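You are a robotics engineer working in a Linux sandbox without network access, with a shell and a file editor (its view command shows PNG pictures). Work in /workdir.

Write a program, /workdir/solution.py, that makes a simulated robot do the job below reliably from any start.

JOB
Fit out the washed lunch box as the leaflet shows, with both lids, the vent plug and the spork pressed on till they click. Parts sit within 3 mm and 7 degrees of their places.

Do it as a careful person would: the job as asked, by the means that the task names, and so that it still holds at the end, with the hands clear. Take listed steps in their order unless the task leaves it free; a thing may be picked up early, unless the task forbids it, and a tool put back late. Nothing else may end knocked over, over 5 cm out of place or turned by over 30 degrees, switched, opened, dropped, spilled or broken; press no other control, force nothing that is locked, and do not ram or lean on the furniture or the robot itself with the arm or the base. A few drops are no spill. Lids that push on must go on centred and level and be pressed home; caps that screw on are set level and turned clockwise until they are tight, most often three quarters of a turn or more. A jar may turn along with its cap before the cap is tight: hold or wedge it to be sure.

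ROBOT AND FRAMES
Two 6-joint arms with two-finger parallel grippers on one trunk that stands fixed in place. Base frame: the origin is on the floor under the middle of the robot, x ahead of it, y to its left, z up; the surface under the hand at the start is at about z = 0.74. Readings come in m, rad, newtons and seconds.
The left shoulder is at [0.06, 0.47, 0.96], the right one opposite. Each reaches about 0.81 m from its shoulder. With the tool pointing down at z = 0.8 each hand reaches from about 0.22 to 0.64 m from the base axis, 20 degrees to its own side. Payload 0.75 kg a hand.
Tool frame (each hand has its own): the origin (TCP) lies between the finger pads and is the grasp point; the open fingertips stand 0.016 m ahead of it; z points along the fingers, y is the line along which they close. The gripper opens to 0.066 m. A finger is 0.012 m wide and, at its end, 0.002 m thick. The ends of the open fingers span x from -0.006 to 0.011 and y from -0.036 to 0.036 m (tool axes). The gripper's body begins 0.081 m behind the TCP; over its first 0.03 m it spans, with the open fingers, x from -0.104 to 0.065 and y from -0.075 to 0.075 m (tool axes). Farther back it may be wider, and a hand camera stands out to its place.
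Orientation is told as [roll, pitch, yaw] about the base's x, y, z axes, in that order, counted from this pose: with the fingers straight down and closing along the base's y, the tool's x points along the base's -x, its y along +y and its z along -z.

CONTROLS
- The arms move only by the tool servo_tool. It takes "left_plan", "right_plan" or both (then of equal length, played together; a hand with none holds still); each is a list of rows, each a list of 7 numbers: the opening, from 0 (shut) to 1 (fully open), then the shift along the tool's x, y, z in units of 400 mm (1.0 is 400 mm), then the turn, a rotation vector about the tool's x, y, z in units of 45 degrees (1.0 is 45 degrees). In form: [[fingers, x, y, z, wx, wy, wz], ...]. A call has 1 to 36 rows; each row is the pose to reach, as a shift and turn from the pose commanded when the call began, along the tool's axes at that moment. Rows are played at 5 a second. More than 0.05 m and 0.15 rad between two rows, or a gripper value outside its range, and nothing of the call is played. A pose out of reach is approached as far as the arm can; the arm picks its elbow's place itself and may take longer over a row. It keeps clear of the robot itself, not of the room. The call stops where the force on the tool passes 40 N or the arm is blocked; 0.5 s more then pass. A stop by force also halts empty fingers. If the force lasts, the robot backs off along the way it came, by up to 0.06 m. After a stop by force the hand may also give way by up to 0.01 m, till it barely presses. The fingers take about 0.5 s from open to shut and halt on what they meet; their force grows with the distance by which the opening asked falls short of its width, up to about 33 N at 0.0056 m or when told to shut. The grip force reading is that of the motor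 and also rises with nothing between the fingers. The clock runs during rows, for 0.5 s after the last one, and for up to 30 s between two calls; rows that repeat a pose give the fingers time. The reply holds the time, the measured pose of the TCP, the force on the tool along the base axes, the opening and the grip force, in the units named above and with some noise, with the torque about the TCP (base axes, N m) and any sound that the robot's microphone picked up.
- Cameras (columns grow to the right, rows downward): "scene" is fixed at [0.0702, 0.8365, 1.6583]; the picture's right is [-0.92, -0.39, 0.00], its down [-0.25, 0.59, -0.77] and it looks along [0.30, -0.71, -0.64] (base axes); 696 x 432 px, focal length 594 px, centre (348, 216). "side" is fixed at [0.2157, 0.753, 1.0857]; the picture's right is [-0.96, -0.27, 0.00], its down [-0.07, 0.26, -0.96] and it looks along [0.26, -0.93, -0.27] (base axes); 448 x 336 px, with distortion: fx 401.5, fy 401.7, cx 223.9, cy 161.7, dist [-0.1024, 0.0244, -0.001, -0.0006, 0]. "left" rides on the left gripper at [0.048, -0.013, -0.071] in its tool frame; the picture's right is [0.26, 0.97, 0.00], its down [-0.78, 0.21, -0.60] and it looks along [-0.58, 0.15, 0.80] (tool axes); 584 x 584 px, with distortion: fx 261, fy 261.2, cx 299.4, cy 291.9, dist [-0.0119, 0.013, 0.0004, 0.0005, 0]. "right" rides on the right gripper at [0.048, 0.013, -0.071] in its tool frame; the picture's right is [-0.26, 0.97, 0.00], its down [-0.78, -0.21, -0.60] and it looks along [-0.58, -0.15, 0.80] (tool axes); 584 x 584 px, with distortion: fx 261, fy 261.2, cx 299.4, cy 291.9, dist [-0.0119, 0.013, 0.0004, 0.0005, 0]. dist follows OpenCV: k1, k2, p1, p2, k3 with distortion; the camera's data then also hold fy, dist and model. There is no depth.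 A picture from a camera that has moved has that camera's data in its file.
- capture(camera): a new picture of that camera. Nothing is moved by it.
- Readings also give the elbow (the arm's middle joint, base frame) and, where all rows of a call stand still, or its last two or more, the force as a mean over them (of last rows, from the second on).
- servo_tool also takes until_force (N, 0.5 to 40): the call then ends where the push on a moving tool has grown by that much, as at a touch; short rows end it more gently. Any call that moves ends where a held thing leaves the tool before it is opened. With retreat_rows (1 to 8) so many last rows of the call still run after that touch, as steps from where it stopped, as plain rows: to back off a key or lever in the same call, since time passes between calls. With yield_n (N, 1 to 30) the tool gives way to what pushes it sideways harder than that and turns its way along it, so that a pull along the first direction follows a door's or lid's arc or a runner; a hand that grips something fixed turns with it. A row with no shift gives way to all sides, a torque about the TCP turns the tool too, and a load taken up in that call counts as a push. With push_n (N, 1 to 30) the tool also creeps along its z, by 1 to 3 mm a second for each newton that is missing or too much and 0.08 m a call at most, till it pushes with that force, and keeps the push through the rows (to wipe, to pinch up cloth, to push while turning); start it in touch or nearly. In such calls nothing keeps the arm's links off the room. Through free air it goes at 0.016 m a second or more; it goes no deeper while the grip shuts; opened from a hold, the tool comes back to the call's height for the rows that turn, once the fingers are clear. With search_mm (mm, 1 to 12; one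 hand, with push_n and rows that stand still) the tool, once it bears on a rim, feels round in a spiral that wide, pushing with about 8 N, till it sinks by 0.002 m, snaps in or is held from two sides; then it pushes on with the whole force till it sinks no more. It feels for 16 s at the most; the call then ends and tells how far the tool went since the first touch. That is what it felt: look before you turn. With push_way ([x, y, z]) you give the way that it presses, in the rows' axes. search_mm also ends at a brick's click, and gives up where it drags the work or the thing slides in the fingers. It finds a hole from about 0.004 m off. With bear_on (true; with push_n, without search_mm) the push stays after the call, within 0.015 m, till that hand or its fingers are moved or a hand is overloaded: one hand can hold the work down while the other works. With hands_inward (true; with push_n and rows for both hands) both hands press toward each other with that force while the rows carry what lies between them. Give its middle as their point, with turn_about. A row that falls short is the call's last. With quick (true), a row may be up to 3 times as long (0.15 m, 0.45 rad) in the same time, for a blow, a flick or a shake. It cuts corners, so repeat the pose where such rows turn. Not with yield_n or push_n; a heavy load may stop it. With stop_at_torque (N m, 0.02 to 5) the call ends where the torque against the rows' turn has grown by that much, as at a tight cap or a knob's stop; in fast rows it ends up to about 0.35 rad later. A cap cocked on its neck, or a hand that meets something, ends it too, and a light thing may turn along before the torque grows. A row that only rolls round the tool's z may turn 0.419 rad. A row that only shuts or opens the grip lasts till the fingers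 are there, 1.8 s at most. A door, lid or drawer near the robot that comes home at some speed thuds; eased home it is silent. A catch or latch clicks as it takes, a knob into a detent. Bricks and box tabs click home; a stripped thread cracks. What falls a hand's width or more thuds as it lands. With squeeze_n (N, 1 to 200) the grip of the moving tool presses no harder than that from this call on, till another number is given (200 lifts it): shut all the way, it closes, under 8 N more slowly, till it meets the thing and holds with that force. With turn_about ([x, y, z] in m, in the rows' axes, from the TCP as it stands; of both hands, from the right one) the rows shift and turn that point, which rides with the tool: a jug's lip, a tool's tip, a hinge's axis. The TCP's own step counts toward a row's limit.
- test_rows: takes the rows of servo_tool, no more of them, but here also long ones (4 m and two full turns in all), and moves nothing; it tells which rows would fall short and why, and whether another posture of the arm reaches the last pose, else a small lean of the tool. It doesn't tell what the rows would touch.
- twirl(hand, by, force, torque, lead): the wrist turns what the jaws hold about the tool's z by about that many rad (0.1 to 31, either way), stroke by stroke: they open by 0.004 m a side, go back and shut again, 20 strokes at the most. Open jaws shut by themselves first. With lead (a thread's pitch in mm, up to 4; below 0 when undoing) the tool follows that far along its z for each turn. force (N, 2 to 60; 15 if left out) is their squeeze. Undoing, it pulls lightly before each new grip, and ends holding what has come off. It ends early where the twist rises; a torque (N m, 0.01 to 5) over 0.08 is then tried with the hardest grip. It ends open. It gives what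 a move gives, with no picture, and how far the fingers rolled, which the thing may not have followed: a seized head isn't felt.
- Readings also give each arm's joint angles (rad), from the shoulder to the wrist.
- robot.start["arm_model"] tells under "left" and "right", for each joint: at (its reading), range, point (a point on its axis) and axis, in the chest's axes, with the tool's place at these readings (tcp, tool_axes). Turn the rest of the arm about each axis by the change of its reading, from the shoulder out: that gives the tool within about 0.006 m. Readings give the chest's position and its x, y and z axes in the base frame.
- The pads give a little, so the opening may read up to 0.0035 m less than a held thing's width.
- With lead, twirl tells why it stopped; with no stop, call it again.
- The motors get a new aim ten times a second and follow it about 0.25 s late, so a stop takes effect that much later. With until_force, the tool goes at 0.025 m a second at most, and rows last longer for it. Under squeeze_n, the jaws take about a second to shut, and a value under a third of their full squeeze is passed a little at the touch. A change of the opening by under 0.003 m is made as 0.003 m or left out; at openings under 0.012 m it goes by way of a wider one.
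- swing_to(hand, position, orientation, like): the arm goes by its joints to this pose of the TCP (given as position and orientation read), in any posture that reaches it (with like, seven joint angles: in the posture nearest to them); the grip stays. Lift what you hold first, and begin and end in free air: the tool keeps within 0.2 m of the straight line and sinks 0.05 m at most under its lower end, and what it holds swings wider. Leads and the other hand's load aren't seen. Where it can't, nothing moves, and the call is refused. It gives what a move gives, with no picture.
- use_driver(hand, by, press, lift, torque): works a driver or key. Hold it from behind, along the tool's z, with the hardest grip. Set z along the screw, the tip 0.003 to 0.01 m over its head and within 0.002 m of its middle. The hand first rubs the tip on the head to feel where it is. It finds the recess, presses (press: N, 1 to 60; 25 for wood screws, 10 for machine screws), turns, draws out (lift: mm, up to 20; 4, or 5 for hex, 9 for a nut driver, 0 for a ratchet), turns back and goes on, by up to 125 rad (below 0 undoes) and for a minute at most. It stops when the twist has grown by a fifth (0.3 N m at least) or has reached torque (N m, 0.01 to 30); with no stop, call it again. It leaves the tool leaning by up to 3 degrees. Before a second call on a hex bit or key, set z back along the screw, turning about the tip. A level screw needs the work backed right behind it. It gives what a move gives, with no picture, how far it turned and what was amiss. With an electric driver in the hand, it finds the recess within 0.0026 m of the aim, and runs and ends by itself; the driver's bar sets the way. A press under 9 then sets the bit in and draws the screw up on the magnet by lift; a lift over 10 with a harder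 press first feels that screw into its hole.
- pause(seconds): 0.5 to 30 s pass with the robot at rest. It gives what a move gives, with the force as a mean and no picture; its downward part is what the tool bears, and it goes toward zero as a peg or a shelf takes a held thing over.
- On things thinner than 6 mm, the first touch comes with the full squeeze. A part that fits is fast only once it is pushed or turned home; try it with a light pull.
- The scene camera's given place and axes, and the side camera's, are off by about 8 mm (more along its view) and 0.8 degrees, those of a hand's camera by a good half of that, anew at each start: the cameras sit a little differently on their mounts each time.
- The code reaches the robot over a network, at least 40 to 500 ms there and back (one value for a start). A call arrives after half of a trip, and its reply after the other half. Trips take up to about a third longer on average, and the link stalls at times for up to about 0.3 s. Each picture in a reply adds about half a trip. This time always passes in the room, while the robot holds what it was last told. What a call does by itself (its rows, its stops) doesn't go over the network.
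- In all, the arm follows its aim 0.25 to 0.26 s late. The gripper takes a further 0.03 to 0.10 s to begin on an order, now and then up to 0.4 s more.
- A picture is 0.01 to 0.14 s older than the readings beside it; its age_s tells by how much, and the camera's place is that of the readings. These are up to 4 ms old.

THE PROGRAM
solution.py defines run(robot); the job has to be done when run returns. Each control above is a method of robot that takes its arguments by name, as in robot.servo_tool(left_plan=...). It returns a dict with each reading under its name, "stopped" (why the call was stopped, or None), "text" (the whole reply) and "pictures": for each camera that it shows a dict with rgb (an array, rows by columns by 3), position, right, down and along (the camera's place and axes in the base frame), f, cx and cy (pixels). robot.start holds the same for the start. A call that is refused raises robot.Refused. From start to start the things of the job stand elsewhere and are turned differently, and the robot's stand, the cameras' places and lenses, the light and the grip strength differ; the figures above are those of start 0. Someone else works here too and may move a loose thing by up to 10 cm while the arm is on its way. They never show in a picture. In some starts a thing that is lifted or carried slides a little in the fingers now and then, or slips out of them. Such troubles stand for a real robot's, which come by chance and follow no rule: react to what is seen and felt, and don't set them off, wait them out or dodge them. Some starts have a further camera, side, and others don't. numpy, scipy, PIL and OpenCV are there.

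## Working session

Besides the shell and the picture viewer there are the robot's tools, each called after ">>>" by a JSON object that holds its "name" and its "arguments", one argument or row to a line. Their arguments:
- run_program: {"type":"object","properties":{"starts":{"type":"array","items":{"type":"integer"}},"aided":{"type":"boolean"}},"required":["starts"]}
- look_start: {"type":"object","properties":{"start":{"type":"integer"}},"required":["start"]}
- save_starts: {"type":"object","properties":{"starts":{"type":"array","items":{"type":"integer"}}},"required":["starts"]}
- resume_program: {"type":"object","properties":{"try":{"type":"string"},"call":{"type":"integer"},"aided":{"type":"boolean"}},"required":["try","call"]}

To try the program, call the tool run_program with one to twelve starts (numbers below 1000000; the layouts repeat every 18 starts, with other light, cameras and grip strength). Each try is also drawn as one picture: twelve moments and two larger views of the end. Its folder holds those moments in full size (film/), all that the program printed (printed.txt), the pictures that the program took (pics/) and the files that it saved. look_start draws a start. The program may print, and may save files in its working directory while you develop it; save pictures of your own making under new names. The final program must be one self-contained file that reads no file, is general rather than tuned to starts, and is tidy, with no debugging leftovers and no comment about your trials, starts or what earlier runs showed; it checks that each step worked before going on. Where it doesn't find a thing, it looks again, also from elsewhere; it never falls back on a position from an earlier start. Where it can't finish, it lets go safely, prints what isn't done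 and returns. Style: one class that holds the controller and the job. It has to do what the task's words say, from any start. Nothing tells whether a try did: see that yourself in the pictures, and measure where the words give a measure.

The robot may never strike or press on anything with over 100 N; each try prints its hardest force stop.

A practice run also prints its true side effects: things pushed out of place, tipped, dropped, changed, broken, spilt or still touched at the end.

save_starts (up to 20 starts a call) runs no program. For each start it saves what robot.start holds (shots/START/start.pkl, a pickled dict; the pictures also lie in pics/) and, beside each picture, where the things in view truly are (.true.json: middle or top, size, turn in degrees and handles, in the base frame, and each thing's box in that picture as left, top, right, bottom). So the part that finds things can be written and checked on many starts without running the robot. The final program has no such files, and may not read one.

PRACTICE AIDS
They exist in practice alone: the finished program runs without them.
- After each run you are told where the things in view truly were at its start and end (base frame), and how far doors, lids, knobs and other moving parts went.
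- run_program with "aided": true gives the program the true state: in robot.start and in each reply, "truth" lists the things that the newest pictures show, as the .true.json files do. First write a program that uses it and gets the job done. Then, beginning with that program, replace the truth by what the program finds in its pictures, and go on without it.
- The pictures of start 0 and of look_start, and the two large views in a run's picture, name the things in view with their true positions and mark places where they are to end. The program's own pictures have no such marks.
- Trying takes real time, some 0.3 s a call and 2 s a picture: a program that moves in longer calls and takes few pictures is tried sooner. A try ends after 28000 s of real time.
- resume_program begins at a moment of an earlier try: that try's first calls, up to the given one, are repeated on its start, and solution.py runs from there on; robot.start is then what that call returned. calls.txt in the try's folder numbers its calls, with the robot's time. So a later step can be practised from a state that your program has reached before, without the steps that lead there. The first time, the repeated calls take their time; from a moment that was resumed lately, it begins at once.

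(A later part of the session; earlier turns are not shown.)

```bash
cd /workdir; cat src/f_hand.py
```

```text
    # ------------------------------------------------------------ handling

    def track(self, view, name, radius=0.012):
        """Update a thing's pose from a picture, searching within the radius; tells whether it is there."""
        pose = self.at_rest(name)
        fit = unmoved = self.fit(view, name, pose, UNMOVED)
        if radius and (fit.support < 0.9 or fit.count < 80):
            fits = [self.search(view, name, pose, radius)]
            if max(fit.support, fits[0].support) < 0.8:
                fits += [self.fit(view, name, level(x * MM, y * MM, 0) @ pose) for x in (-5, 5) for y in (-5, 5)]
            fit = max([unmoved] + fits, key=lambda fit: fit.merit + 4 * (fit is unmoved))
        self.note("track", name, fit.count, fit.support, step_of(inv(self.scene()[name]) @ fit.pose), fit.doubt, fit.bleed, "" if fit is unmoved else "wide")  #dev
        if not self.credible(name, fit):
            return False
        self.record(name, fit.pose)
        return True

    def turned_round(self, view, name):
        """Tell the ends of a part apart by where its colour shows; true if they had been mistaken."""
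        if SHAPES[name].symmetry != 360 or name == "box" or self.has_fallen(name):
            return False
        pieces, pose = SHAPES[name].pieces, self.scene()[name]
        flipped = self.fit(view, name, pose @ frame(about(2, np.pi))).pose
        evidence = (2 * ramp(self.colour_map(view, pieces[0].colour, True), 0.1, 0.6) - 1) * (1 - view.fingers)
        scores = [np.sum(evidence * self.paint(view, [apply(inv(self.camera(view)) @ each, piece.points)
                                                      for piece in pieces if piece.colour == pieces[0].colour]))
                  for each in (pose, flipped)]
        self.note("flip", float(scores[0] - scores[1]))  #dev
        if scores[1] < scores[0] + 10:
            return False
        self.record(name, flipped)
        return True

    def check_grip(self, view, jostled=False):
        """Measure how the held thing lies in the fingers; tells whether it has slid or tilted there."""
        arm, tool = self.arms[view.hand], self.true_pose(view.hand, view.joints)
        pads, believed, fresh = tool @ frame(position=PAD - (0, 0, 0.003)), tool @ inv(arm.grip), not arm.in_view
        if not self.holds(view.hand):
            raise RuntimeError(f"the {arm.held} has slipped out of the fingers")

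        def refit(drop, tilt, spread, reaches):
            start = raised(pads, -drop * MM) @ frame(about(1, tilt * DEG))
            fit = self.fit(view, arm.held, start @ inv(pads) @ believed, spread, pivot=start, reaches=reaches)
            fit.merit = fit.count * fit.support * (1 - 0.003 * abs(drop) - 0.005 * abs(tilt) - 0.05 * (drop * tilt != 0))
            return fit

        fit = steady = refit(0, 0, PICKED, (7, 4, 2.5)) if fresh else refit(0, 0, IN_HAND, (3, 2.5))
        if steady.support < (0.5 if arm.held in VAGUE_PARTS else 0.8):
            tilts = (0, -4, 4, -8, 8, -14, 14, -22, 22) if jostled or steady.support < 0.4 else (0,)
            best = max((refit(drop, tilt, PICKED if fresh else SLIPPED, (4, 2.5))
                        for drop in (0, 3, 6, 9, 12, -3, -6) for tilt in tilts), key=lambda fit: fit.merit)
            slip = step_of(inv(pads) @ best.pose @ inv(believed) @ pads)
            self.note("  other", best.count, best.support, slip)  #dev
            if (best.support > max(0.7, steady.support + 0.1) and best.count > max(0.75 * arm.in_view, steady.count)
                    and (fresh or norm(slip[:3]) > 2.5 * MM or abs(slip[4]) > 3 * DEG)):
                fit = best
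        self.note("grip", arm.held, steady.count, steady.support, steady.step, steady.bleed, "" if fit is steady else "SLID")  #dev
        if fit.support < 0.25:
            raise RuntimeError(f"the {arm.held} lies askew in the fingers")
        if fit.support > 0.7 and (fresh or fit is not steady or norm(fit.step[3:]) > 0.9 * DEG):
            spin = 0 if SHAPES[arm.held].symmetry else yaw_of(inv(believed) @ fit.pose)
            arm.grip, arm.in_view = frame(about(2, spin)) @ inv(fit.pose) @ tool, fit.count
        return fit is not steady

    def holds(self, hand):
        return self.reading[hand + "_width"] > 0.8 * MM

    def straddle(self, hand, name, grip):
        """Bring the open fingers down on both sides of a thing; returns the tool's goal."""
        goal, how = self.where[name] @ grip, self.handling[name]
        self.travel(hand, raised(goal, SAFE_HEIGHT - goal[2, 3]))
        self.set_opening(hand, how.width + how.gap)
        self.move(hand, raised(goal, LIFT))
        view, spot = self.look(hand), self.where[name][:3, 3]
        if not self.track(view, name) or self.turned_round(view, name) or norm(self.where[name][:3, 3] - spot) > MOVED:
            raise RuntimeError(f"the {name} does not lie as expected")
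        goal = self.where[name] @ grip
        self.approach(hand, raised(goal, LIFT - 0.012), 2 * MM)
        if not self.lower(hand, goal, 1 * MM) and self.miss(hand)[2] < -0.0035 - abs(goal[2, 1]) * how.gap / 2:
            raise RuntimeError(f"the fingers do not get down beside the {name}")
        if how.sink:
            self.lower(hand, raised(goal, -how.sink), 3 * MM, 0.002)
        else:
            self.relax(hand)
        return goal

    def close_on(self, hand, name, grip, goal):
        """Shut the fingers, which are meant to be at the goal, and take the thing to be held with this grip."""
        arm, how = self.arms[hand], self.handling[name]
        along = (inv(goal) @ self.tool(hand))[:3, 3] * (1, 0, 1)
        width = self.set_opening(hand, 0)
        tilt = turn_of((inv(goal) @ self.tool(hand))[:3, :3])[1]
        self.note("closed", width / MM, np.r_[along], tilt / DEG, self.reading[hand + "_gripper_force"])  #dev
        if abs(width - how.width + MM) > 2 * MM + how.sink / 3:
            raise RuntimeError(f"the fingers did not close on the {name}")
        arm.held, arm.grip, arm.in_view = name, grip @ frame(about(1, tilt), along), 0

    def pick(self, name, plan):
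        hand, arm = plan.hand, self.arms[plan.hand]
        self.lying[name] = self.lying.get(name, np.eye(4)) @ inv(self.where[name]) @ plan.source
        self.where[name] = plan.source
        if name in TIPPY_PARTS:
            self.shaken.add(name)
        goal = self.straddle(hand, name, plan.grip)
        self.close_on(hand, name, plan.grip, goal)
        arm.source = self.where.pop(name)
        self.rise(hand, LIFT)
        arm.goal = raised(goal, LIFT)
        self.check_grip(self.look(hand))

    def draw_back(self, hand, opening):
        """Open the fingers in free air, and draw the tool back along its own axis."""
        self.set_opening(hand, opening)
        self.rise(hand, 0.07, axes=self.tool(hand)[:3, :3] @ DOWN)
        self.arms[hand].goal = self.tool(hand)

    def pass_on(self, name, plan):
        """Hold out a divider that is held by its edges, and take it by its tab with the other hand."""
        giver, taker, opening = self.arms[plan.hand], self.arms[plan.taker], HANDLING[name].width + 0.025
        self.carry(plan.hand, plan.meeting)
        self.check_grip(self.look(plan.hand))
        self.set_opening(plan.taker, opening)
        grip = plan.turned @ plan.new_grip
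        try:
            self.move(plan.taker, *(self.scene()[name] @ grip @ frame(position=(0, 0, -back)) for back in (0.07, 0.035)))
            fit = self.search(self.look(plan.taker), name, self.scene()[name], 0.012, spread=PASSED)
            self.note("passed", fit.count, fit.support, step_of(inv(self.scene()[name]) @ fit.pose), fit.doubt, self.miss(plan.taker))  #dev
            if fit.support < 0.4:
                raise RuntimeError(f"the {name} is not seen in the other hand")
            goal = fit.pose @ grip
            if not self.lower(plan.taker, goal, 1 * MM, 0.01, goal[:3, :3] @ DOWN):
                raise RuntimeError(f"the fingers do not get round the {name}")
            self.relax(plan.taker)
            self.handling[name] = HANDLING[name]
            self.close_on(plan.taker, name, plan.new_grip, goal)
        except RuntimeError:
            self.handling[name] = RIGHTING[name]
            self.draw_back(plan.taker, opening)
            raise
        giver.held = giver.grip = None
        spots, cost = self.free_spots(name, self.where["box"], 360)
        taker.source = spots[np.argmin(cost + self.access(plan.taker, spots @ taker.grip, LIFT, opening, self.others(name)))]
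        self.draw_back(plan.hand, RIGHTING[name].width + RIGHTING[name].release)
        self.make_way(plan.taker)
        self.check_grip(self.look(plan.taker))

    def carry(self, hand, target):
        """Take the held thing over the top of everything to above the target, turning it on the way."""
        arm, shoulder = self.arms[hand], SHOULDER[hand]
        start, goal = arm.goal, target @ arm.grip
        height = max(SAFE_HEIGHT - 0.02, goal[2, 3] + 0.012)
        first, last = (self.joints_for(hand, pose) for pose in (start, goal))
        swing = yaw_of(goal[:, 1:]) - yaw_of(start[:, 1:])
        tilt = turn_of(about(2, swing) @ start[:3, :3] @ goal[:3, :3].T)
        rough = (last - first)[0] - (last - first)[5]
        swing = rough + wrap(swing - rough)
        share = np.linspace(0, 1, 4 + int(max(abs(swing), norm(tilt)) / 0.2))
        ends = [complex(*(pose[:2, 3] - shoulder[:2])) for pose in (start, goal)]
        spots = ends[0] * (ends[1] / ends[0]) ** share
        poses = frame(about(2, swing * (share - 1)) @ turn(np.outer(1 - share, tilt)) @ goal[:3, :3],
                      np.c_[spots.real + shoulder[0], spots.imag + shoulder[1], np.full(len(share), height)])
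        self.make_way(hand)
        self.move(hand, *(self.within_reach(hand, pose) for pose in poses))

    def track_veiled_box(self, view, afresh):
        """Update the box's pose from its outline, which shows faintly through the held lid."""
        seen_from, box = inv(self.camera(view)) @ self.scene()["lid"], flatten(self.where["box"], TABLE)
        opaque = self.paint(view, [apply(seen_from, piece.points) for piece in SHAPES["lid"].pieces])
        view.fingers = view.fingers | cv2.dilate(opaque, np.ones((21, 21), np.uint8))
        shifts = (0, -5 * MM, 5 * MM) if afresh else (0,)
        fit = max((self.fit_pieces(view, VEILED_BOX, box @ level(x, y, 0), STANDING if afresh else UNMOVED,
                                   self.others("box"), reaches=(8 if afresh else 4, 4, 2.5))
                   for x in shifts for y in shifts), key=lambda fit: fit.merit)
        self.note("veiled", fit.count, fit.support, step_of(inv(self.where["box"]) @ fit.pose), fit.doubt, fit.bleed)  #dev
        if not self.credible("box", fit) or fit.doubt[:2].max() > 0.6 * MM:
            return False
        self.where["box"] = fit.pose
        return True

    def beacon(self):
        """The thing by which the box is located."""
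        return "lid" if "lid" in self.fitted else "box"

    def sight(self, hand, afresh=False, jostled=False):
        """Look at the held part and its host; tells whether the part has slid in the fingers.
        Close to its place the part may hide the host."""
        view, name = self.look(hand), self.arms[hand].held
        slid, host = self.check_grip(view, jostled), self.beacon()
        close = (self.scene()[name] - self.seat_pose(name))[2, 3] < SEATS[name].stops[0] - 0.008
        if name == "lid":
            seen = close or self.track_veiled_box(view, afresh)
        else:
            seen = self.track(view, host, 0 if close else 0.03 if afresh else 0.012) or close
        if not seen and (afresh or name not in BULKY_PARTS):
            raise RuntimeError(f"the {host} is not where it was")
        return slid

    def line_up(self, hand, offset, height, tolerance, jostled=False):
        """Hold the part at this height over its place, as the camera sees the two."""
        arm = self.arms[hand]
        for _ in range(4):
            self.approach(hand, raised(self.seat_pose(arm.held) @ offset, height) @ arm.grip, tolerance)
            self.sight(hand, jostled=jostled)
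            arm.goal = raised(self.seat_pose(arm.held) @ offset, height) @ arm.grip
            miss = self.miss(hand)
            self.note("line up", height / MM, miss)  #dev
            if norm(miss[:2]) < 2.5 * tolerance and norm(miss[3:]) < 3 * DEG:
                self.lower(hand, arm.goal, tolerance)
                return
        raise RuntimeError(f"the {arm.held} does not line up with its place")

    def height_over_seat(self, hand):
        """How far the held part's underside is above its place; a tilt counts for a little,
        as the part may give in the fingers."""
        name = self.arms[hand].held
        corners = grid((-500, 500), (-500, 500), 0) * SHAPES[name].size
        heights = apply(inv(self.seat_pose(name)) @ self.scene()[name], corners)[:, 2]
        return min(heights.max(), heights.mean() + 0.0012 + 0.1 * (name in DIVIDERS))

    def slide_in(self, hand, offset, jostled):
        """Bring the part down to its place, looking on the way; tells whether it got there."""
        arm, place = self.arms[hand], SEATS[self.arms[hand].held]

        def goal(height, skew=0.0):
            return raised(self.seat_pose(arm.held) @ offset @ frame(about(2, skew)), height) @ arm.grip

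        if place.skew:
            skew = max((-place.skew, place.skew), key=lambda skew: self.slack(hand, goal(place.stops[0], skew)))
            self.line_up(hand, offset @ frame(about(2, skew)), place.stops[0], 1 * MM, jostled)
            if not self.lower(hand, goal(place.stops[1], skew), 1 * MM, 0.005) or self.sight(hand):
                return False
            self.move(hand, goal(place.stops[1]))
            if self.sight(hand):
                return False
            self.lower(hand, goal(place.stops[1]), 0.6 * MM, 0.003)
            if self.lower(hand, goal(0.03), 1.5 * MM, 0.003):
                self.lower(hand, goal(place.drop or -0.008), 3 * MM, 0.005)
        else:
            self.line_up(hand, offset, place.stops[0], 1.5 * MM, jostled)
            self.line_up(hand, offset, place.stops[1], 0.7 * MM)
            self.lower(hand, goal(-0.008), 3 * MM, 0.003)
            self.check_grip(self.look(hand), jostled=True)
        self.note("sunk", self.height_over_seat(hand) / MM, step_of(inv(self.seat_pose(arm.held) @ offset) @ self.scene()[arm.held]))  #dev
        return self.height_over_seat(hand) < place.within

    def press(self, hand, most, travel):
        """Push down, harder and harder and yielding to the sides, till it clicks or the tool has sunk too far."""
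        arm, snaps, start = self.arms[hand], self.snaps, self.tool(hand)[2, 3]
        give = jacobian(hand, self.joints(hand), self.working_point(hand))[:3] / STIFFNESS
        for _ in range(20):
            *sideways, upward = self.reading[hand + "_wrist_force"]
            wanted = most - upward
            if self.snaps > snaps or wanted < 1 or self.tool(hand)[2, 3] < start - travel:
                break
            push = np.r_[0.6 * np.array(sideways), -min(wanted, 5 if wanted > 14 else 2.5)]
            if not self.follow(hand, [arm.aim + push @ give]):
                break
            self.note("  press", self.miss(hand), self.reading[hand + "_wrist_force"])  #dev
        self.relax(hand)

    def release(self, hand):
        """Let go and draw the hand up."""
        arm, how = self.arms[hand], self.handling[self.arms[hand].held]
        self.relax(hand)
        arm.held = arm.grip = None
        self.set_opening(hand, how.width + how.release)
        self.rise(hand, 0.045)
        arm.goal = raised(arm.goal, 0.045)

    def push_home(self, name):
        """Press with the fingertips on the top of a part that has entered its place; a round one is
        kept level by holding them apart."""
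        tools, opening = self.scene()[name] @ PRESSING[name], 0 if SHAPES[name].symmetry else 0.4 * SHAPES[name].size[0]
        costs = {hand: self.access(hand, tools, LIFT, opening, self.others(name)) + 8 * ramp(-tools[:, 2, 2], 1, 0.7)
                 + 0.2 * norm(tools - self.arms[hand].goal, axis=(1, 2)) for hand in HANDS}
        hand = min(costs, key=lambda hand: costs[hand].min())
        if np.isinf(costs[hand].min()):
            raise RuntimeError(f"the {name} cannot be pressed")
        arm, spot, snaps = self.arms[hand], PRESSING[name][costs[hand].argmin()], self.snaps
        self.pushes[name] += 1
        self.set_opening(hand, opening)
        self.travel(hand, raised(self.scene()[name] @ spot, LIFT))
        if not self.track(self.look(hand), self.beacon()):
            raise RuntimeError(f"the {self.beacon()} is not where it was")
        goal = self.scene()[name] @ spot
        self.approach(hand, raised(goal, 0.009), 1 * MM)
        self.lower(hand, raised(goal, -0.008 - SEATS[name].drop), 3 * MM, 0.003)
        if self.miss(hand)[2] < -0.012 - SEATS[name].drop - SEATS[name].within:
            raise RuntimeError(f"something is in the way over the {name}")
        self.press(hand, 38 if SEATS[name].clicks else 10, 0.006)
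        self.rise(hand, LIFT)
        arm.goal = raised(goal, LIFT)
        if self.snaps > snaps:
            self.clicked.add(name)

    def click_in(self, hand, retried):
        """Press the held part on; tells whether it can be let go. Short of a click that is so when the
        fingers only slide down the pot lid, or when on a retry a part is deep enough to stay by itself."""
        snaps = self.snaps
        self.press(hand, 34, self.height_over_seat(hand) + 0.003)
        if self.snaps > snaps or (self.arms[hand].held == "pot lid" and self.height_over_seat(hand) < -1 * MM):
            return True
        self.check_grip(self.look(hand), jostled=True)
        return retried and self.height_over_seat(hand) < 0.0045

    def insert(self, hand, name, turned):
        place, snaps = SEATS[name], self.snaps
        for attempt, (x, y) in enumerate(((0, 0), (0, 0), (0, 1.5), (0, -1.5), (1.5, 0), (-1.5, 0))):
            if not attempt or name in BULKY_PARTS:
                hover = raised(self.seat_pose(name) @ turned, place.stops[0])
                aside = 0.04 * (hover @ self.arms[hand].grip)[:3, 0] * (1, 1, 0) * (name in BULKY_PARTS)
                self.carry(hand, frame(position=aside) @ hover)
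                self.sight(hand, afresh=True, jostled=attempt > 0)
            entered = self.slide_in(hand, level(x * MM, y * MM, 0) @ turned, attempt > 0)
            if self.snaps > snaps or (entered and (not place.clicks or self.click_in(hand, attempt > 0))):
                break
            self.note("BLOCKED")  #dev
            self.rise(hand, place.stops[0] + 0.008 - (self.scene()[name] - self.seat_pose(name))[2, 3])
        else:
            raise RuntimeError(f"the {name} does not go into its place")
        self.release(hand)
        self.fitted[name], self.pushes[name] = inv(self.where["box"]) @ self.seat_pose(name), 0
        if self.snaps > snaps:
            self.clicked.add(name)
        self.note("snaps", self.snaps - snaps)  #dev

    def measure(self, name, roll=0.0):
        """Look how a part lies in its place; tells whether it is there. A divider, which may have
        jammed in its guides, is looked at from the side."""
        seat, jams = self.seat_pose(name), [(0, 0)]
        target = seat[:3, 3] + (0, 0, 0.03)
        hand = min(HANDS, key=lambda hand: norm(target - self.arms[hand].goal[:3, 3]))
        if name in DIVIDERS:
            outward = target - SHOULDER[hand]
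            target = target - 0.08 * np.sign(outward @ seat[:3, 1]) * np.cos(roll) * seat[:3, 1]
            roll = wrap(2 * (yaw_of(seat) - np.arctan2(outward[1], outward[0]))) / 2
            jams += [(height, tilt) for height in (3, 6, 9, 12, 16) for tilt in (0, -5, 5)]
        view = self.look_at(hand, target, 0.17, roll=roll)
        if not self.track(view, self.beacon(), 0.03):
            raise RuntimeError(f"the {self.beacon()} is not where it was")
        seat = self.seat_pose(name)
        fits = [self.fit(view, name, raised(seat, height * MM) @ frame(about(1, tilt * DEG)),
                         GUIDED if name in DIVIDERS else SEATED, reaches=(4, 3, 2.5)) for height, tilt in jams]
        if name not in DIVIDERS:
            fits.append(self.search(view, name, seat, 0.015, spread=SEATED * (4, 4, 1, 1, 1, 3)))
        fit = max(fits, key=lambda fit: fit.merit * (1.15 if fit is fits[0] else 1))
        self.note("measure", name, fits[0].count, fits[0].support, fit.count, fit.support, step_of(inv(seat) @ fit.pose), fit.doubt)  #dev
        if fit.support < 0.4 or fit.count < 12:
            return False
        if name not in self.clicked:
            self.fitted[name] = inv(self.where["box"]) @ fit.pose
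        return True

    def is_near_seat(self, name, shift, height, angle):
        """Whether a part is within this shift, height and angle of its place."""
        offsets = inv(self.seat_pose(name) @ SHAPES[name].turns) @ self.scene()[name]
        twist = abs(yaw_of(offsets)).min() if SHAPES[name].symmetry else 0
        return (norm(offsets[0, :2, 3]) < shift and abs(offsets[0, 2, 3]) < height
                and np.hypot(twist, lean_of(offsets[0])) < angle)

    def set_down(self, hand, target):
        """Lower the held thing from above the target till it rests, and let it go."""
        name, goal = self.arms[hand].held, target @ self.arms[hand].grip
        self.approach(hand, raised(goal, 0.008), 2 * MM)
        self.lower(hand, raised(goal, -0.008), 4 * MM, 0.003)
        self.release(hand)
        self.lay(name, target)

    def shift(self, name, target, plan):
        """Take a thing to another place on the table, and see where it has come to rest."""
        self.pick(name, plan)
        self.carry(plan.hand, target @ plan.turn)
        self.check_grip(self.look(plan.hand))
        self.set_down(plan.hand, target @ plan.turn)
        if name in self.shaken or not self.track(self.look(plan.hand), name):
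            self.locate(name)

    def tow(self, plan):
        """Draw the rack along by a divider that stands between its pegs."""
        hand, arm, how = plan.hand, self.arms[plan.hand], self.handling[plan.name]
        self.straddle(hand, plan.name, plan.grip)
        start = self.where[plan.name]
        width = self.set_opening(hand, 0)
        self.note("tow", width / MM, plan.way / MM, plan.yaw / DEG)  #dev
        if self.holds(hand):
            self.rise(hand, 0.004)
            for share in (0.25, 0.5, 0.75, 1):
                self.move(hand, start @ level(0, share * plan.way, 0.004, share * plan.yaw) @ plan.grip)
                self.note("  towed", self.miss(hand), self.reading[hand + "_wrist_force"])  #dev
            self.lower(hand, raised(arm.goal, -0.004), 4 * MM, 0.003)
            shift = flatten(self.tool(hand) @ inv(plan.grip), start[2, 3]) @ inv(start)
            self.where.update({name: shift @ self.where[name] for name in (*self.racked(), "rack")})
        self.relax(hand)
        self.set_opening(hand, how.width + how.gap)
        self.rise(hand, LIFT)
        arm.goal = raised(arm.goal, LIFT)
```

```bash
cd /workdir; cat src/g_job.py; cat src/b_shapes.py
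```

```text
    # ------------------------------------------------------------ the job

    def bring_rack_in_reach(self):
        """Draw the rack nearer if its dividers are hard to get at; tells whether it was moved."""
        tows = 0
        while tows < 2 and "rack" in self.where and self.rack_cost(np.eye(4)) >= 5:
            for name in ("rack", *self.racked()):
                self.locate(name)
            self.rack_home = self.where["rack"] if self.rack_home is None else self.rack_home
            plan = self.plan_towing()
            if not plan:
                break
            self.tow(plan)
            tows += 1
        return tows > 0

    def put_aside(self, name, box):
        """Take a part to a spot that is handy for going on with it, and clear of the box's place;
        tells whether there was a way to."""
        spot, plan = (self.righting_place if self.has_fallen(name) else self.resting_place)(name, box)
        if plan:
            self.note("===== aside", name, plan.hand, plan.cost, spot[:3, 3], lean_of(spot) / DEG, lean_of(plan.grip) / DEG)  #dev
            self.shift(name, spot, plan)
        return plan is not None

    def arrange(self):
        """Bring the rack and the box to where the arms can work with them; tells whether anything was moved."""
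        towed = self.bring_rack_in_reach()
        place, in_the_way = self.work_place()
        if place is None:
            return towed
        for name in in_the_way:
            self.locate(name)
            if not self.put_aside(name, place):
                raise RuntimeError(f"the {name} cannot be cleared away")
        self.locate("box")
        plan = self.plan("box", place, LIFT, self.picks("box"))
        if not plan:
            raise RuntimeError("the box is out of reach")
        self.shift("box", place, plan)
        return True

    def prepare(self, name):
        """Plan how to fit a part, standing it up and moving it or the box first where that is needed."""
        moved = False
        for _ in range(6):
            unfit = self.has_fallen(name) and name not in DIVIDERS
            plan = None if unfit else self.plan_fitting(name)
            handy = name in SMALL_PARTS and not moved
            if plan and (plan.cost < 6 or not handy):
                return plan
            if (handy or self.has_fallen(name)) and self.put_aside(name, self.where["box"]):
                moved = not unfit
            elif plan:
                return plan
            elif self.arrange():
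                moved = False
            else:
                break
        raise RuntimeError(f"the {name} is out of reach")

    def sits(self, name):
        return name in self.clicked if SEATS[name].clicks else self.is_near_seat(name, 2.5 * MM, 2.5 * MM, 5 * DEG)

    def has_entered(self, name):
        return name in PRESSING and self.is_near_seat(name, 3.5 * MM, SEATS[name].within + 2 * MM, 10 * DEG)

    def fit_part(self, name):
        """Put a part in, press it home where that is needed, and see that it sits. One that does not
        yield to pressing is taken out and put in anew."""
        if name not in self.fitted:
            self.locate(name)
            if self.sits(name) or self.has_entered(name) and not (self.pushes[name] > 1 and self.plan_fitting(name)):
                self.fitted[name] = inv(self.where["box"]) @ self.where.pop(name)
        if name not in self.fitted:
            plan = self.prepare(name)
            self.note("=====", name, plan.hand, plan.cost, np.degrees(np.arcsin(plan.grip[2, 0])))  #dev
            self.pick(name, plan)
            if self.has_fallen(name):
                self.pass_on(name, plan)
            self.insert(next(hand for hand in HANDS if self.arms[hand].held), name, plan.turn)
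        for pushes in range(3):
            if not (self.measure(name) or self.measure(name, np.pi) or name in self.clicked):
                self.shaken.add(name)
                break
            if self.sits(name):
                self.fitted[name] = inv(self.where["box"]) @ self.seat_pose(name)
                self.done.append(name)
                return
            if pushes == 2 or not self.has_entered(name):
                break
            self.push_home(name)
        self.lay(name, self.where["box"] @ self.fitted.pop(name))
        raise RuntimeError(f"the {name} does not sit in its place")

    def let_go(self):
        """After a setback, draw the hands up, and put back what is still held."""
        for hand, arm in self.arms.items():
            if arm.held and not self.holds(hand):
                name, arm.held = arm.held, None
                self.shaken.add(name)
                self.lay(name, flatten(self.tool(hand) @ inv(arm.grip), TABLE))
            if not arm.held:
                self.set_opening(hand, min(self.reading[hand + "_width"] + 0.01, FULL_OPENING))
            if self.tool(hand)[2, 3] < SAFE_HEIGHT - 0.04:
                self.rise(hand, 0.04)
                arm.goal = self.tool(hand)
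            if arm.held:
                self.carry(hand, arm.source)
                self.set_down(hand, arm.source)

    def persist(self, step, *arguments):
        for attempt in range(7):
            try:
                if attempt:
                    self.let_go()
                    self.locate(self.beacon())
                return step(*arguments)
            except (RuntimeError, self.robot.Refused) as setback:
                print(f"Setback: {setback}")
                self.mishaps += [arm.goal for arm in self.arms.values()]
                if "is not to be found" in str(setback): raise  #dev
        raise RuntimeError("too many setbacks")

    def run(self):
        try:
            self.survey()
            self.stage("survey")  #dev
            self.persist(self.arrange)
            self.stage("arrange")  #dev
            for name in SEATS:
                self.persist(self.fit_part, name)
                self.stage(name)  #dev
            print("The lunch box is fitted out.")
        except (RuntimeError, self.robot.Refused) as trouble:
            print(f"Given up, {trouble}. Not done:", ", ".join(name for name in SEATS if name not in self.done))
        self.withdraw()

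    def withdraw(self):
        """Get both hands empty and clear of the table."""
        for _ in range(3):
            try:
                self.let_go()
                for hand in HANDS:
                    self.transfer(hand, PARKED[hand])
                return
            except (RuntimeError, self.robot.Refused) as setback:
                print(f"Setback: {setback}")

def divider(colour, half, *ribs):
    plate = block((-half, half), (-1.5, 1.5), (0, 36))
    tab = np.vstack([block((-17, 17), (-1.5, 1.5), (36,)), block((-13, 13), (-1.5, 1.5), (48,))])
    return shape([lump(colour, piece) for piece in (plate, tab, *ribs)], [plate, tab, *ribs],
                 360 if ribs else 180)


SHAPES = {
    "box": shape(
        [lump("teal", rounded(93, 59, 9.8, 60), rounded(93, 59, 9.5, 4.8)),
         hole("teal", circle(23.2, 11.8, 49, -29), circle(23.2, 4, 49, -29))],
        [block((-93, 93), y, (0, 60)) for y in ((-59, -56.5), (56.5, 59))]
        + [block(x, (-59, 59), (0, 60)) for x in ((-93, -90.5), (90.5, 93))]
        + [block((2, 14), y, (0, 45)) for y in ((-57, -50), (50, 57))] + [block((84, 91), (-6, 6), (0, 45))], 360),
    "pot": shape([lump("white", circle(19, 40)), hole("white", circle(16, 40))],
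                 [block((-19, 19), (-19, 19), (0, 40))], 0,
                 fallen=[lump("bright", circle(19, 0), circle(19, 40)), hole("bright", circle(16, 40), opens=1)]),
    "pot lid": shape([lump("red", circle(22.5, 0), circle(22.5, 12))],
                     [block((-21, 21), (-21, 21), (0, 12))], 0,
                     fallen=[lump("red", circle(22.5, 0), circle(22.5, 12)), hole("bright", circle(19.7, 0), opens=-1)]),
    "long divider": divider("green", 55.5, block((-4.5, 4.5), (-7.5, -1.5), (0, 36))),
    "short divider": divider("yellow", 39.5),
    "ice pack": shape([lump("blue", pillow(21, 47, 4, 0, 22))], [block((-21, 21), (-47, 47), (0, 22))], 180),
    "lid": shape(
        [lump("teal", rounded(36, 6.9, 3.5, 11.5), pillow(36, 6.9, 3.7, 26, 34)),
         lump("teal", circle(10, 10, 0, 36), circle(10, 18.4, 0, 36))]
        + [lump("teal", block((x - 4.9, x + 4.9), (-36 + 7.6 * side, -36 + 10 * side), (10, 16.2)))
           for x in (-48, 8) for side in (-1, 1)]
        + [lump("teal", block((71.2 * side, 74 * side), (-43, -29), (10, 16))) for side in (-1, 1)]
        + [lump("pale teal", block((-80, 80), (51.1 * side, 55.6 * side), (5.8,))) for side in (-1, 1)]
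        + [lump("pale teal", block((85.1 * side, 89.6 * side), (-46, 46), (5.8,))) for side in (-1, 1)],
        [block((-36, 36), (-7, 7), (10, 34)), block((-7, 7), (29, 43), (10, 18))], 360,
        glass=[block((-95, 95), (-61, 61), (6, 10))]),
    "plug": shape([lump("pink", circle(10, 8.7), circle(10, 20)), lump("pink", circle(3.5, 0), circle(5.5, 2), circle(5.5, 9))],
                  [block((-10, 10), (-10, 10), (9, 20))], 0),
    "spork": shape(
        [lump("orange", pillow(48.3, 6.4, 3.1, 4.8, 11.5, -21.7)),
         lump("orange", *(block((x,), (-y, y), z) for x, y, z in (
             (24.3, 6.5, (0, 7.3)), (38, 14.6, (1,)), (51, 15.9, (3.5,)), (70, 12.2, (2.5,)))))],
        [block((-70, 25), (-6.4, 6.4), (5, 11)), block((25, 70), (-16, 16), (0, 6))], 360),
    "rack": shape([lump("wood", block((-62, 62), (-45, 45), (0, 10)))],
                  [block((-62, 62), (-45, 45), (0, 10))], 180,
                  glass=[block((x - 9, x + 9), (y - 8, y + 8), (10, 30)) for x in (-30, 30) for y in (-22, 22)]),
}
RING_TOP = [inlay("grey", circle(23.2, 11.8, 49, -29)), hole("grey", circle(20.9, 11.8, 49, -29))]
VEILED_BOX = [lump("tint", SHAPES["box"].pieces[0].points)]


def pieces_of(name, pose):
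    return SHAPES[name].fallen if lean_of(pose) > FALLEN else SHAPES[name].pieces


def pinches(*spots, most=45):
    """Tool poses that pinch a thing at (x, y, z), closing across a yaw, with every lean up to the most."""
    leans = np.arange(-most, most + 1, 5) * DEG
    return np.concatenate([frame(pointing(yaw * DEG, leans, yaw * DEG), np.array(spot) * MM)
                           for *spot, yaw in spots]) @ frame(position=(0, 0, 0.003) - PAD)


def handling(width, gap, release, *spots, most=45):
    """How wide a thing is at its grips, and how much wider the fingers open to take it and to let it go."""
    return SimpleNamespace(width=width * MM, gap=gap * MM, release=release * MM, sink=0,
                           grips=pinches(*spots, most=most))


def by_the_edges(*places):
    """Grips across the height of a divider that lies on either face, at these places along it.
    The fingers sink on till they touch what it lies on."""
    how = handling(36, 12, 8, (0, 0, 3, 0), (0, 0, 3, 180), most=35)
    how.sink = 6 * MM
    how.grips = np.concatenate([frame(about(0, face * DEG), np.array((side * x, 0, 18)) * MM) @ how.grips
                                for x in places for side in (-1, 1) for face in (-90, 90)])
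    return how


HANDLING = {
    "box": handling(2.5, 16, 9, *((x, y, 44, yaw) for x in (-40, -16, 34) for y in (-57.8, 57.8) for yaw in (0, 180)),
                    *((x, y, 44, yaw) for x, y in ((-91.8, 0), (91.8, 26)) for yaw in (-90, 90))),
    "pot": handling(38, 16, 8, (0, 0, 26, 0)),
    "pot lid": handling(45, 14, 8, (0, 0, 5.5, 0)),
    "long divider": handling(9, 16, 8, (0, -3, 27, 0), (0, -3, 27, 180)),
    "short divider": handling(3, 16, 9, (0, 0, 35, 0)),
    "ice pack": handling(42, 14, 5, (0, 0, 12, 90)),
    "lid": handling(14, 16, 10, (0, 0, 18, 0), (0, 0, 18, 180)),
    "plug": handling(20, 16, 8, (0, 0, 14, 0)),
    "spork": handling(13, 14, 8, (-14, 0, 6.5, 0), (-14, 0, 6.5, 180)),
}
# for the parts that can fall over
RIGHTING = {"long divider": by_the_edges(30, 44), "short divider": by_the_edges(28),
            "pot": handling(38, 16, 8, (0, 0, 20, 90), most=145),
            "pot lid": handling(45, 14, 8, (0, 0, 6, 90), most=180),
            "plug": handling(20, 16, 8, (0, 0, 13, 90), most=145)}


def resting(name, tilt):
    """A part tipped about its x axis, with its middle over the origin and its lowest point at that height."""
    corners = apply(frame(about(0, tilt)), np.vstack([piece.points for piece in SHAPES[name].fallen]))
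    return frame(about(0, tilt), (0, -(corners[:, 1].max() + corners[:, 1].min()) / 2, -corners[:, 2].min()))


def seat(host, x, y, z, yaw, stops, within, skew=0, drop=0, clicks=False):
    """A part's place in its host; the heights above it at which it is lined up, and under which it
    has entered. A part as long as its gap passes the rim skewed. One for whose grip there is no room
    is let go in its guides, and drops."""
    return SimpleNamespace(host=host, pose=level(x * MM, y * MM, z * MM, yaw * DEG), stops=np.array(stops) * MM,
                           within=within * MM, skew=skew * DEG, drop=drop * MM, clicks=clicks)


def presses(x, top, every):
    """Tool poses, every so many degrees round, whose fingertips first touch a part's top at x."""
    tools = pinches(*((x, 0, top, yaw) for yaw in range(90, 450, every)))
    return tools @ frame(position=np.outer(np.sign(tools[:, 2, 0].round(3)), (5 * MM, 0, 0)) - (0, 0, 3 * MM))


# in the leaflet's order
SEATS = {
    "pot": seat("box", 49, -29, 4, 0, (66, 16), 6.5),
    "pot lid": seat("pot", 0, 0, 32, 0, (35, 16), 4, clicks=True),
    "long divider": seat("box", 8, 0, 4, 90, (64, 51), 18, skew=16, drop=9),
    "short divider": seat("box", 50, 0, 4, 0, (64, 52), 22, skew=20, drop=13),
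    "ice pack": seat("box", -43, 0, 4, 0, (66, 18), 4),
    "lid": seat("box", 0, 0, 54.5, 0, (45, 14), 4, clicks=True),
    "plug": seat("lid", 0, 36, 10, 0, (30, 14), 7.2, clicks=True),
    "spork": seat("lid", 0, -36, 10, 0, (30, 15), 6.5, clicks=True),
}
PRESSING = {name: presses(x, top, every) for name, x, top, every in (
    ("pot lid", 0, 12, 30), ("long divider", 0, 48, 180), ("short divider", 0, 48, 180),
    ("lid", 0, 34, 30), ("plug", 0, 20, 30), ("spork", -14, 11.5, 90))}
DIVIDERS = ("long divider", "short divider")
SMALL_PARTS = ("pot", "pot lid", "ice pack", "plug")
```

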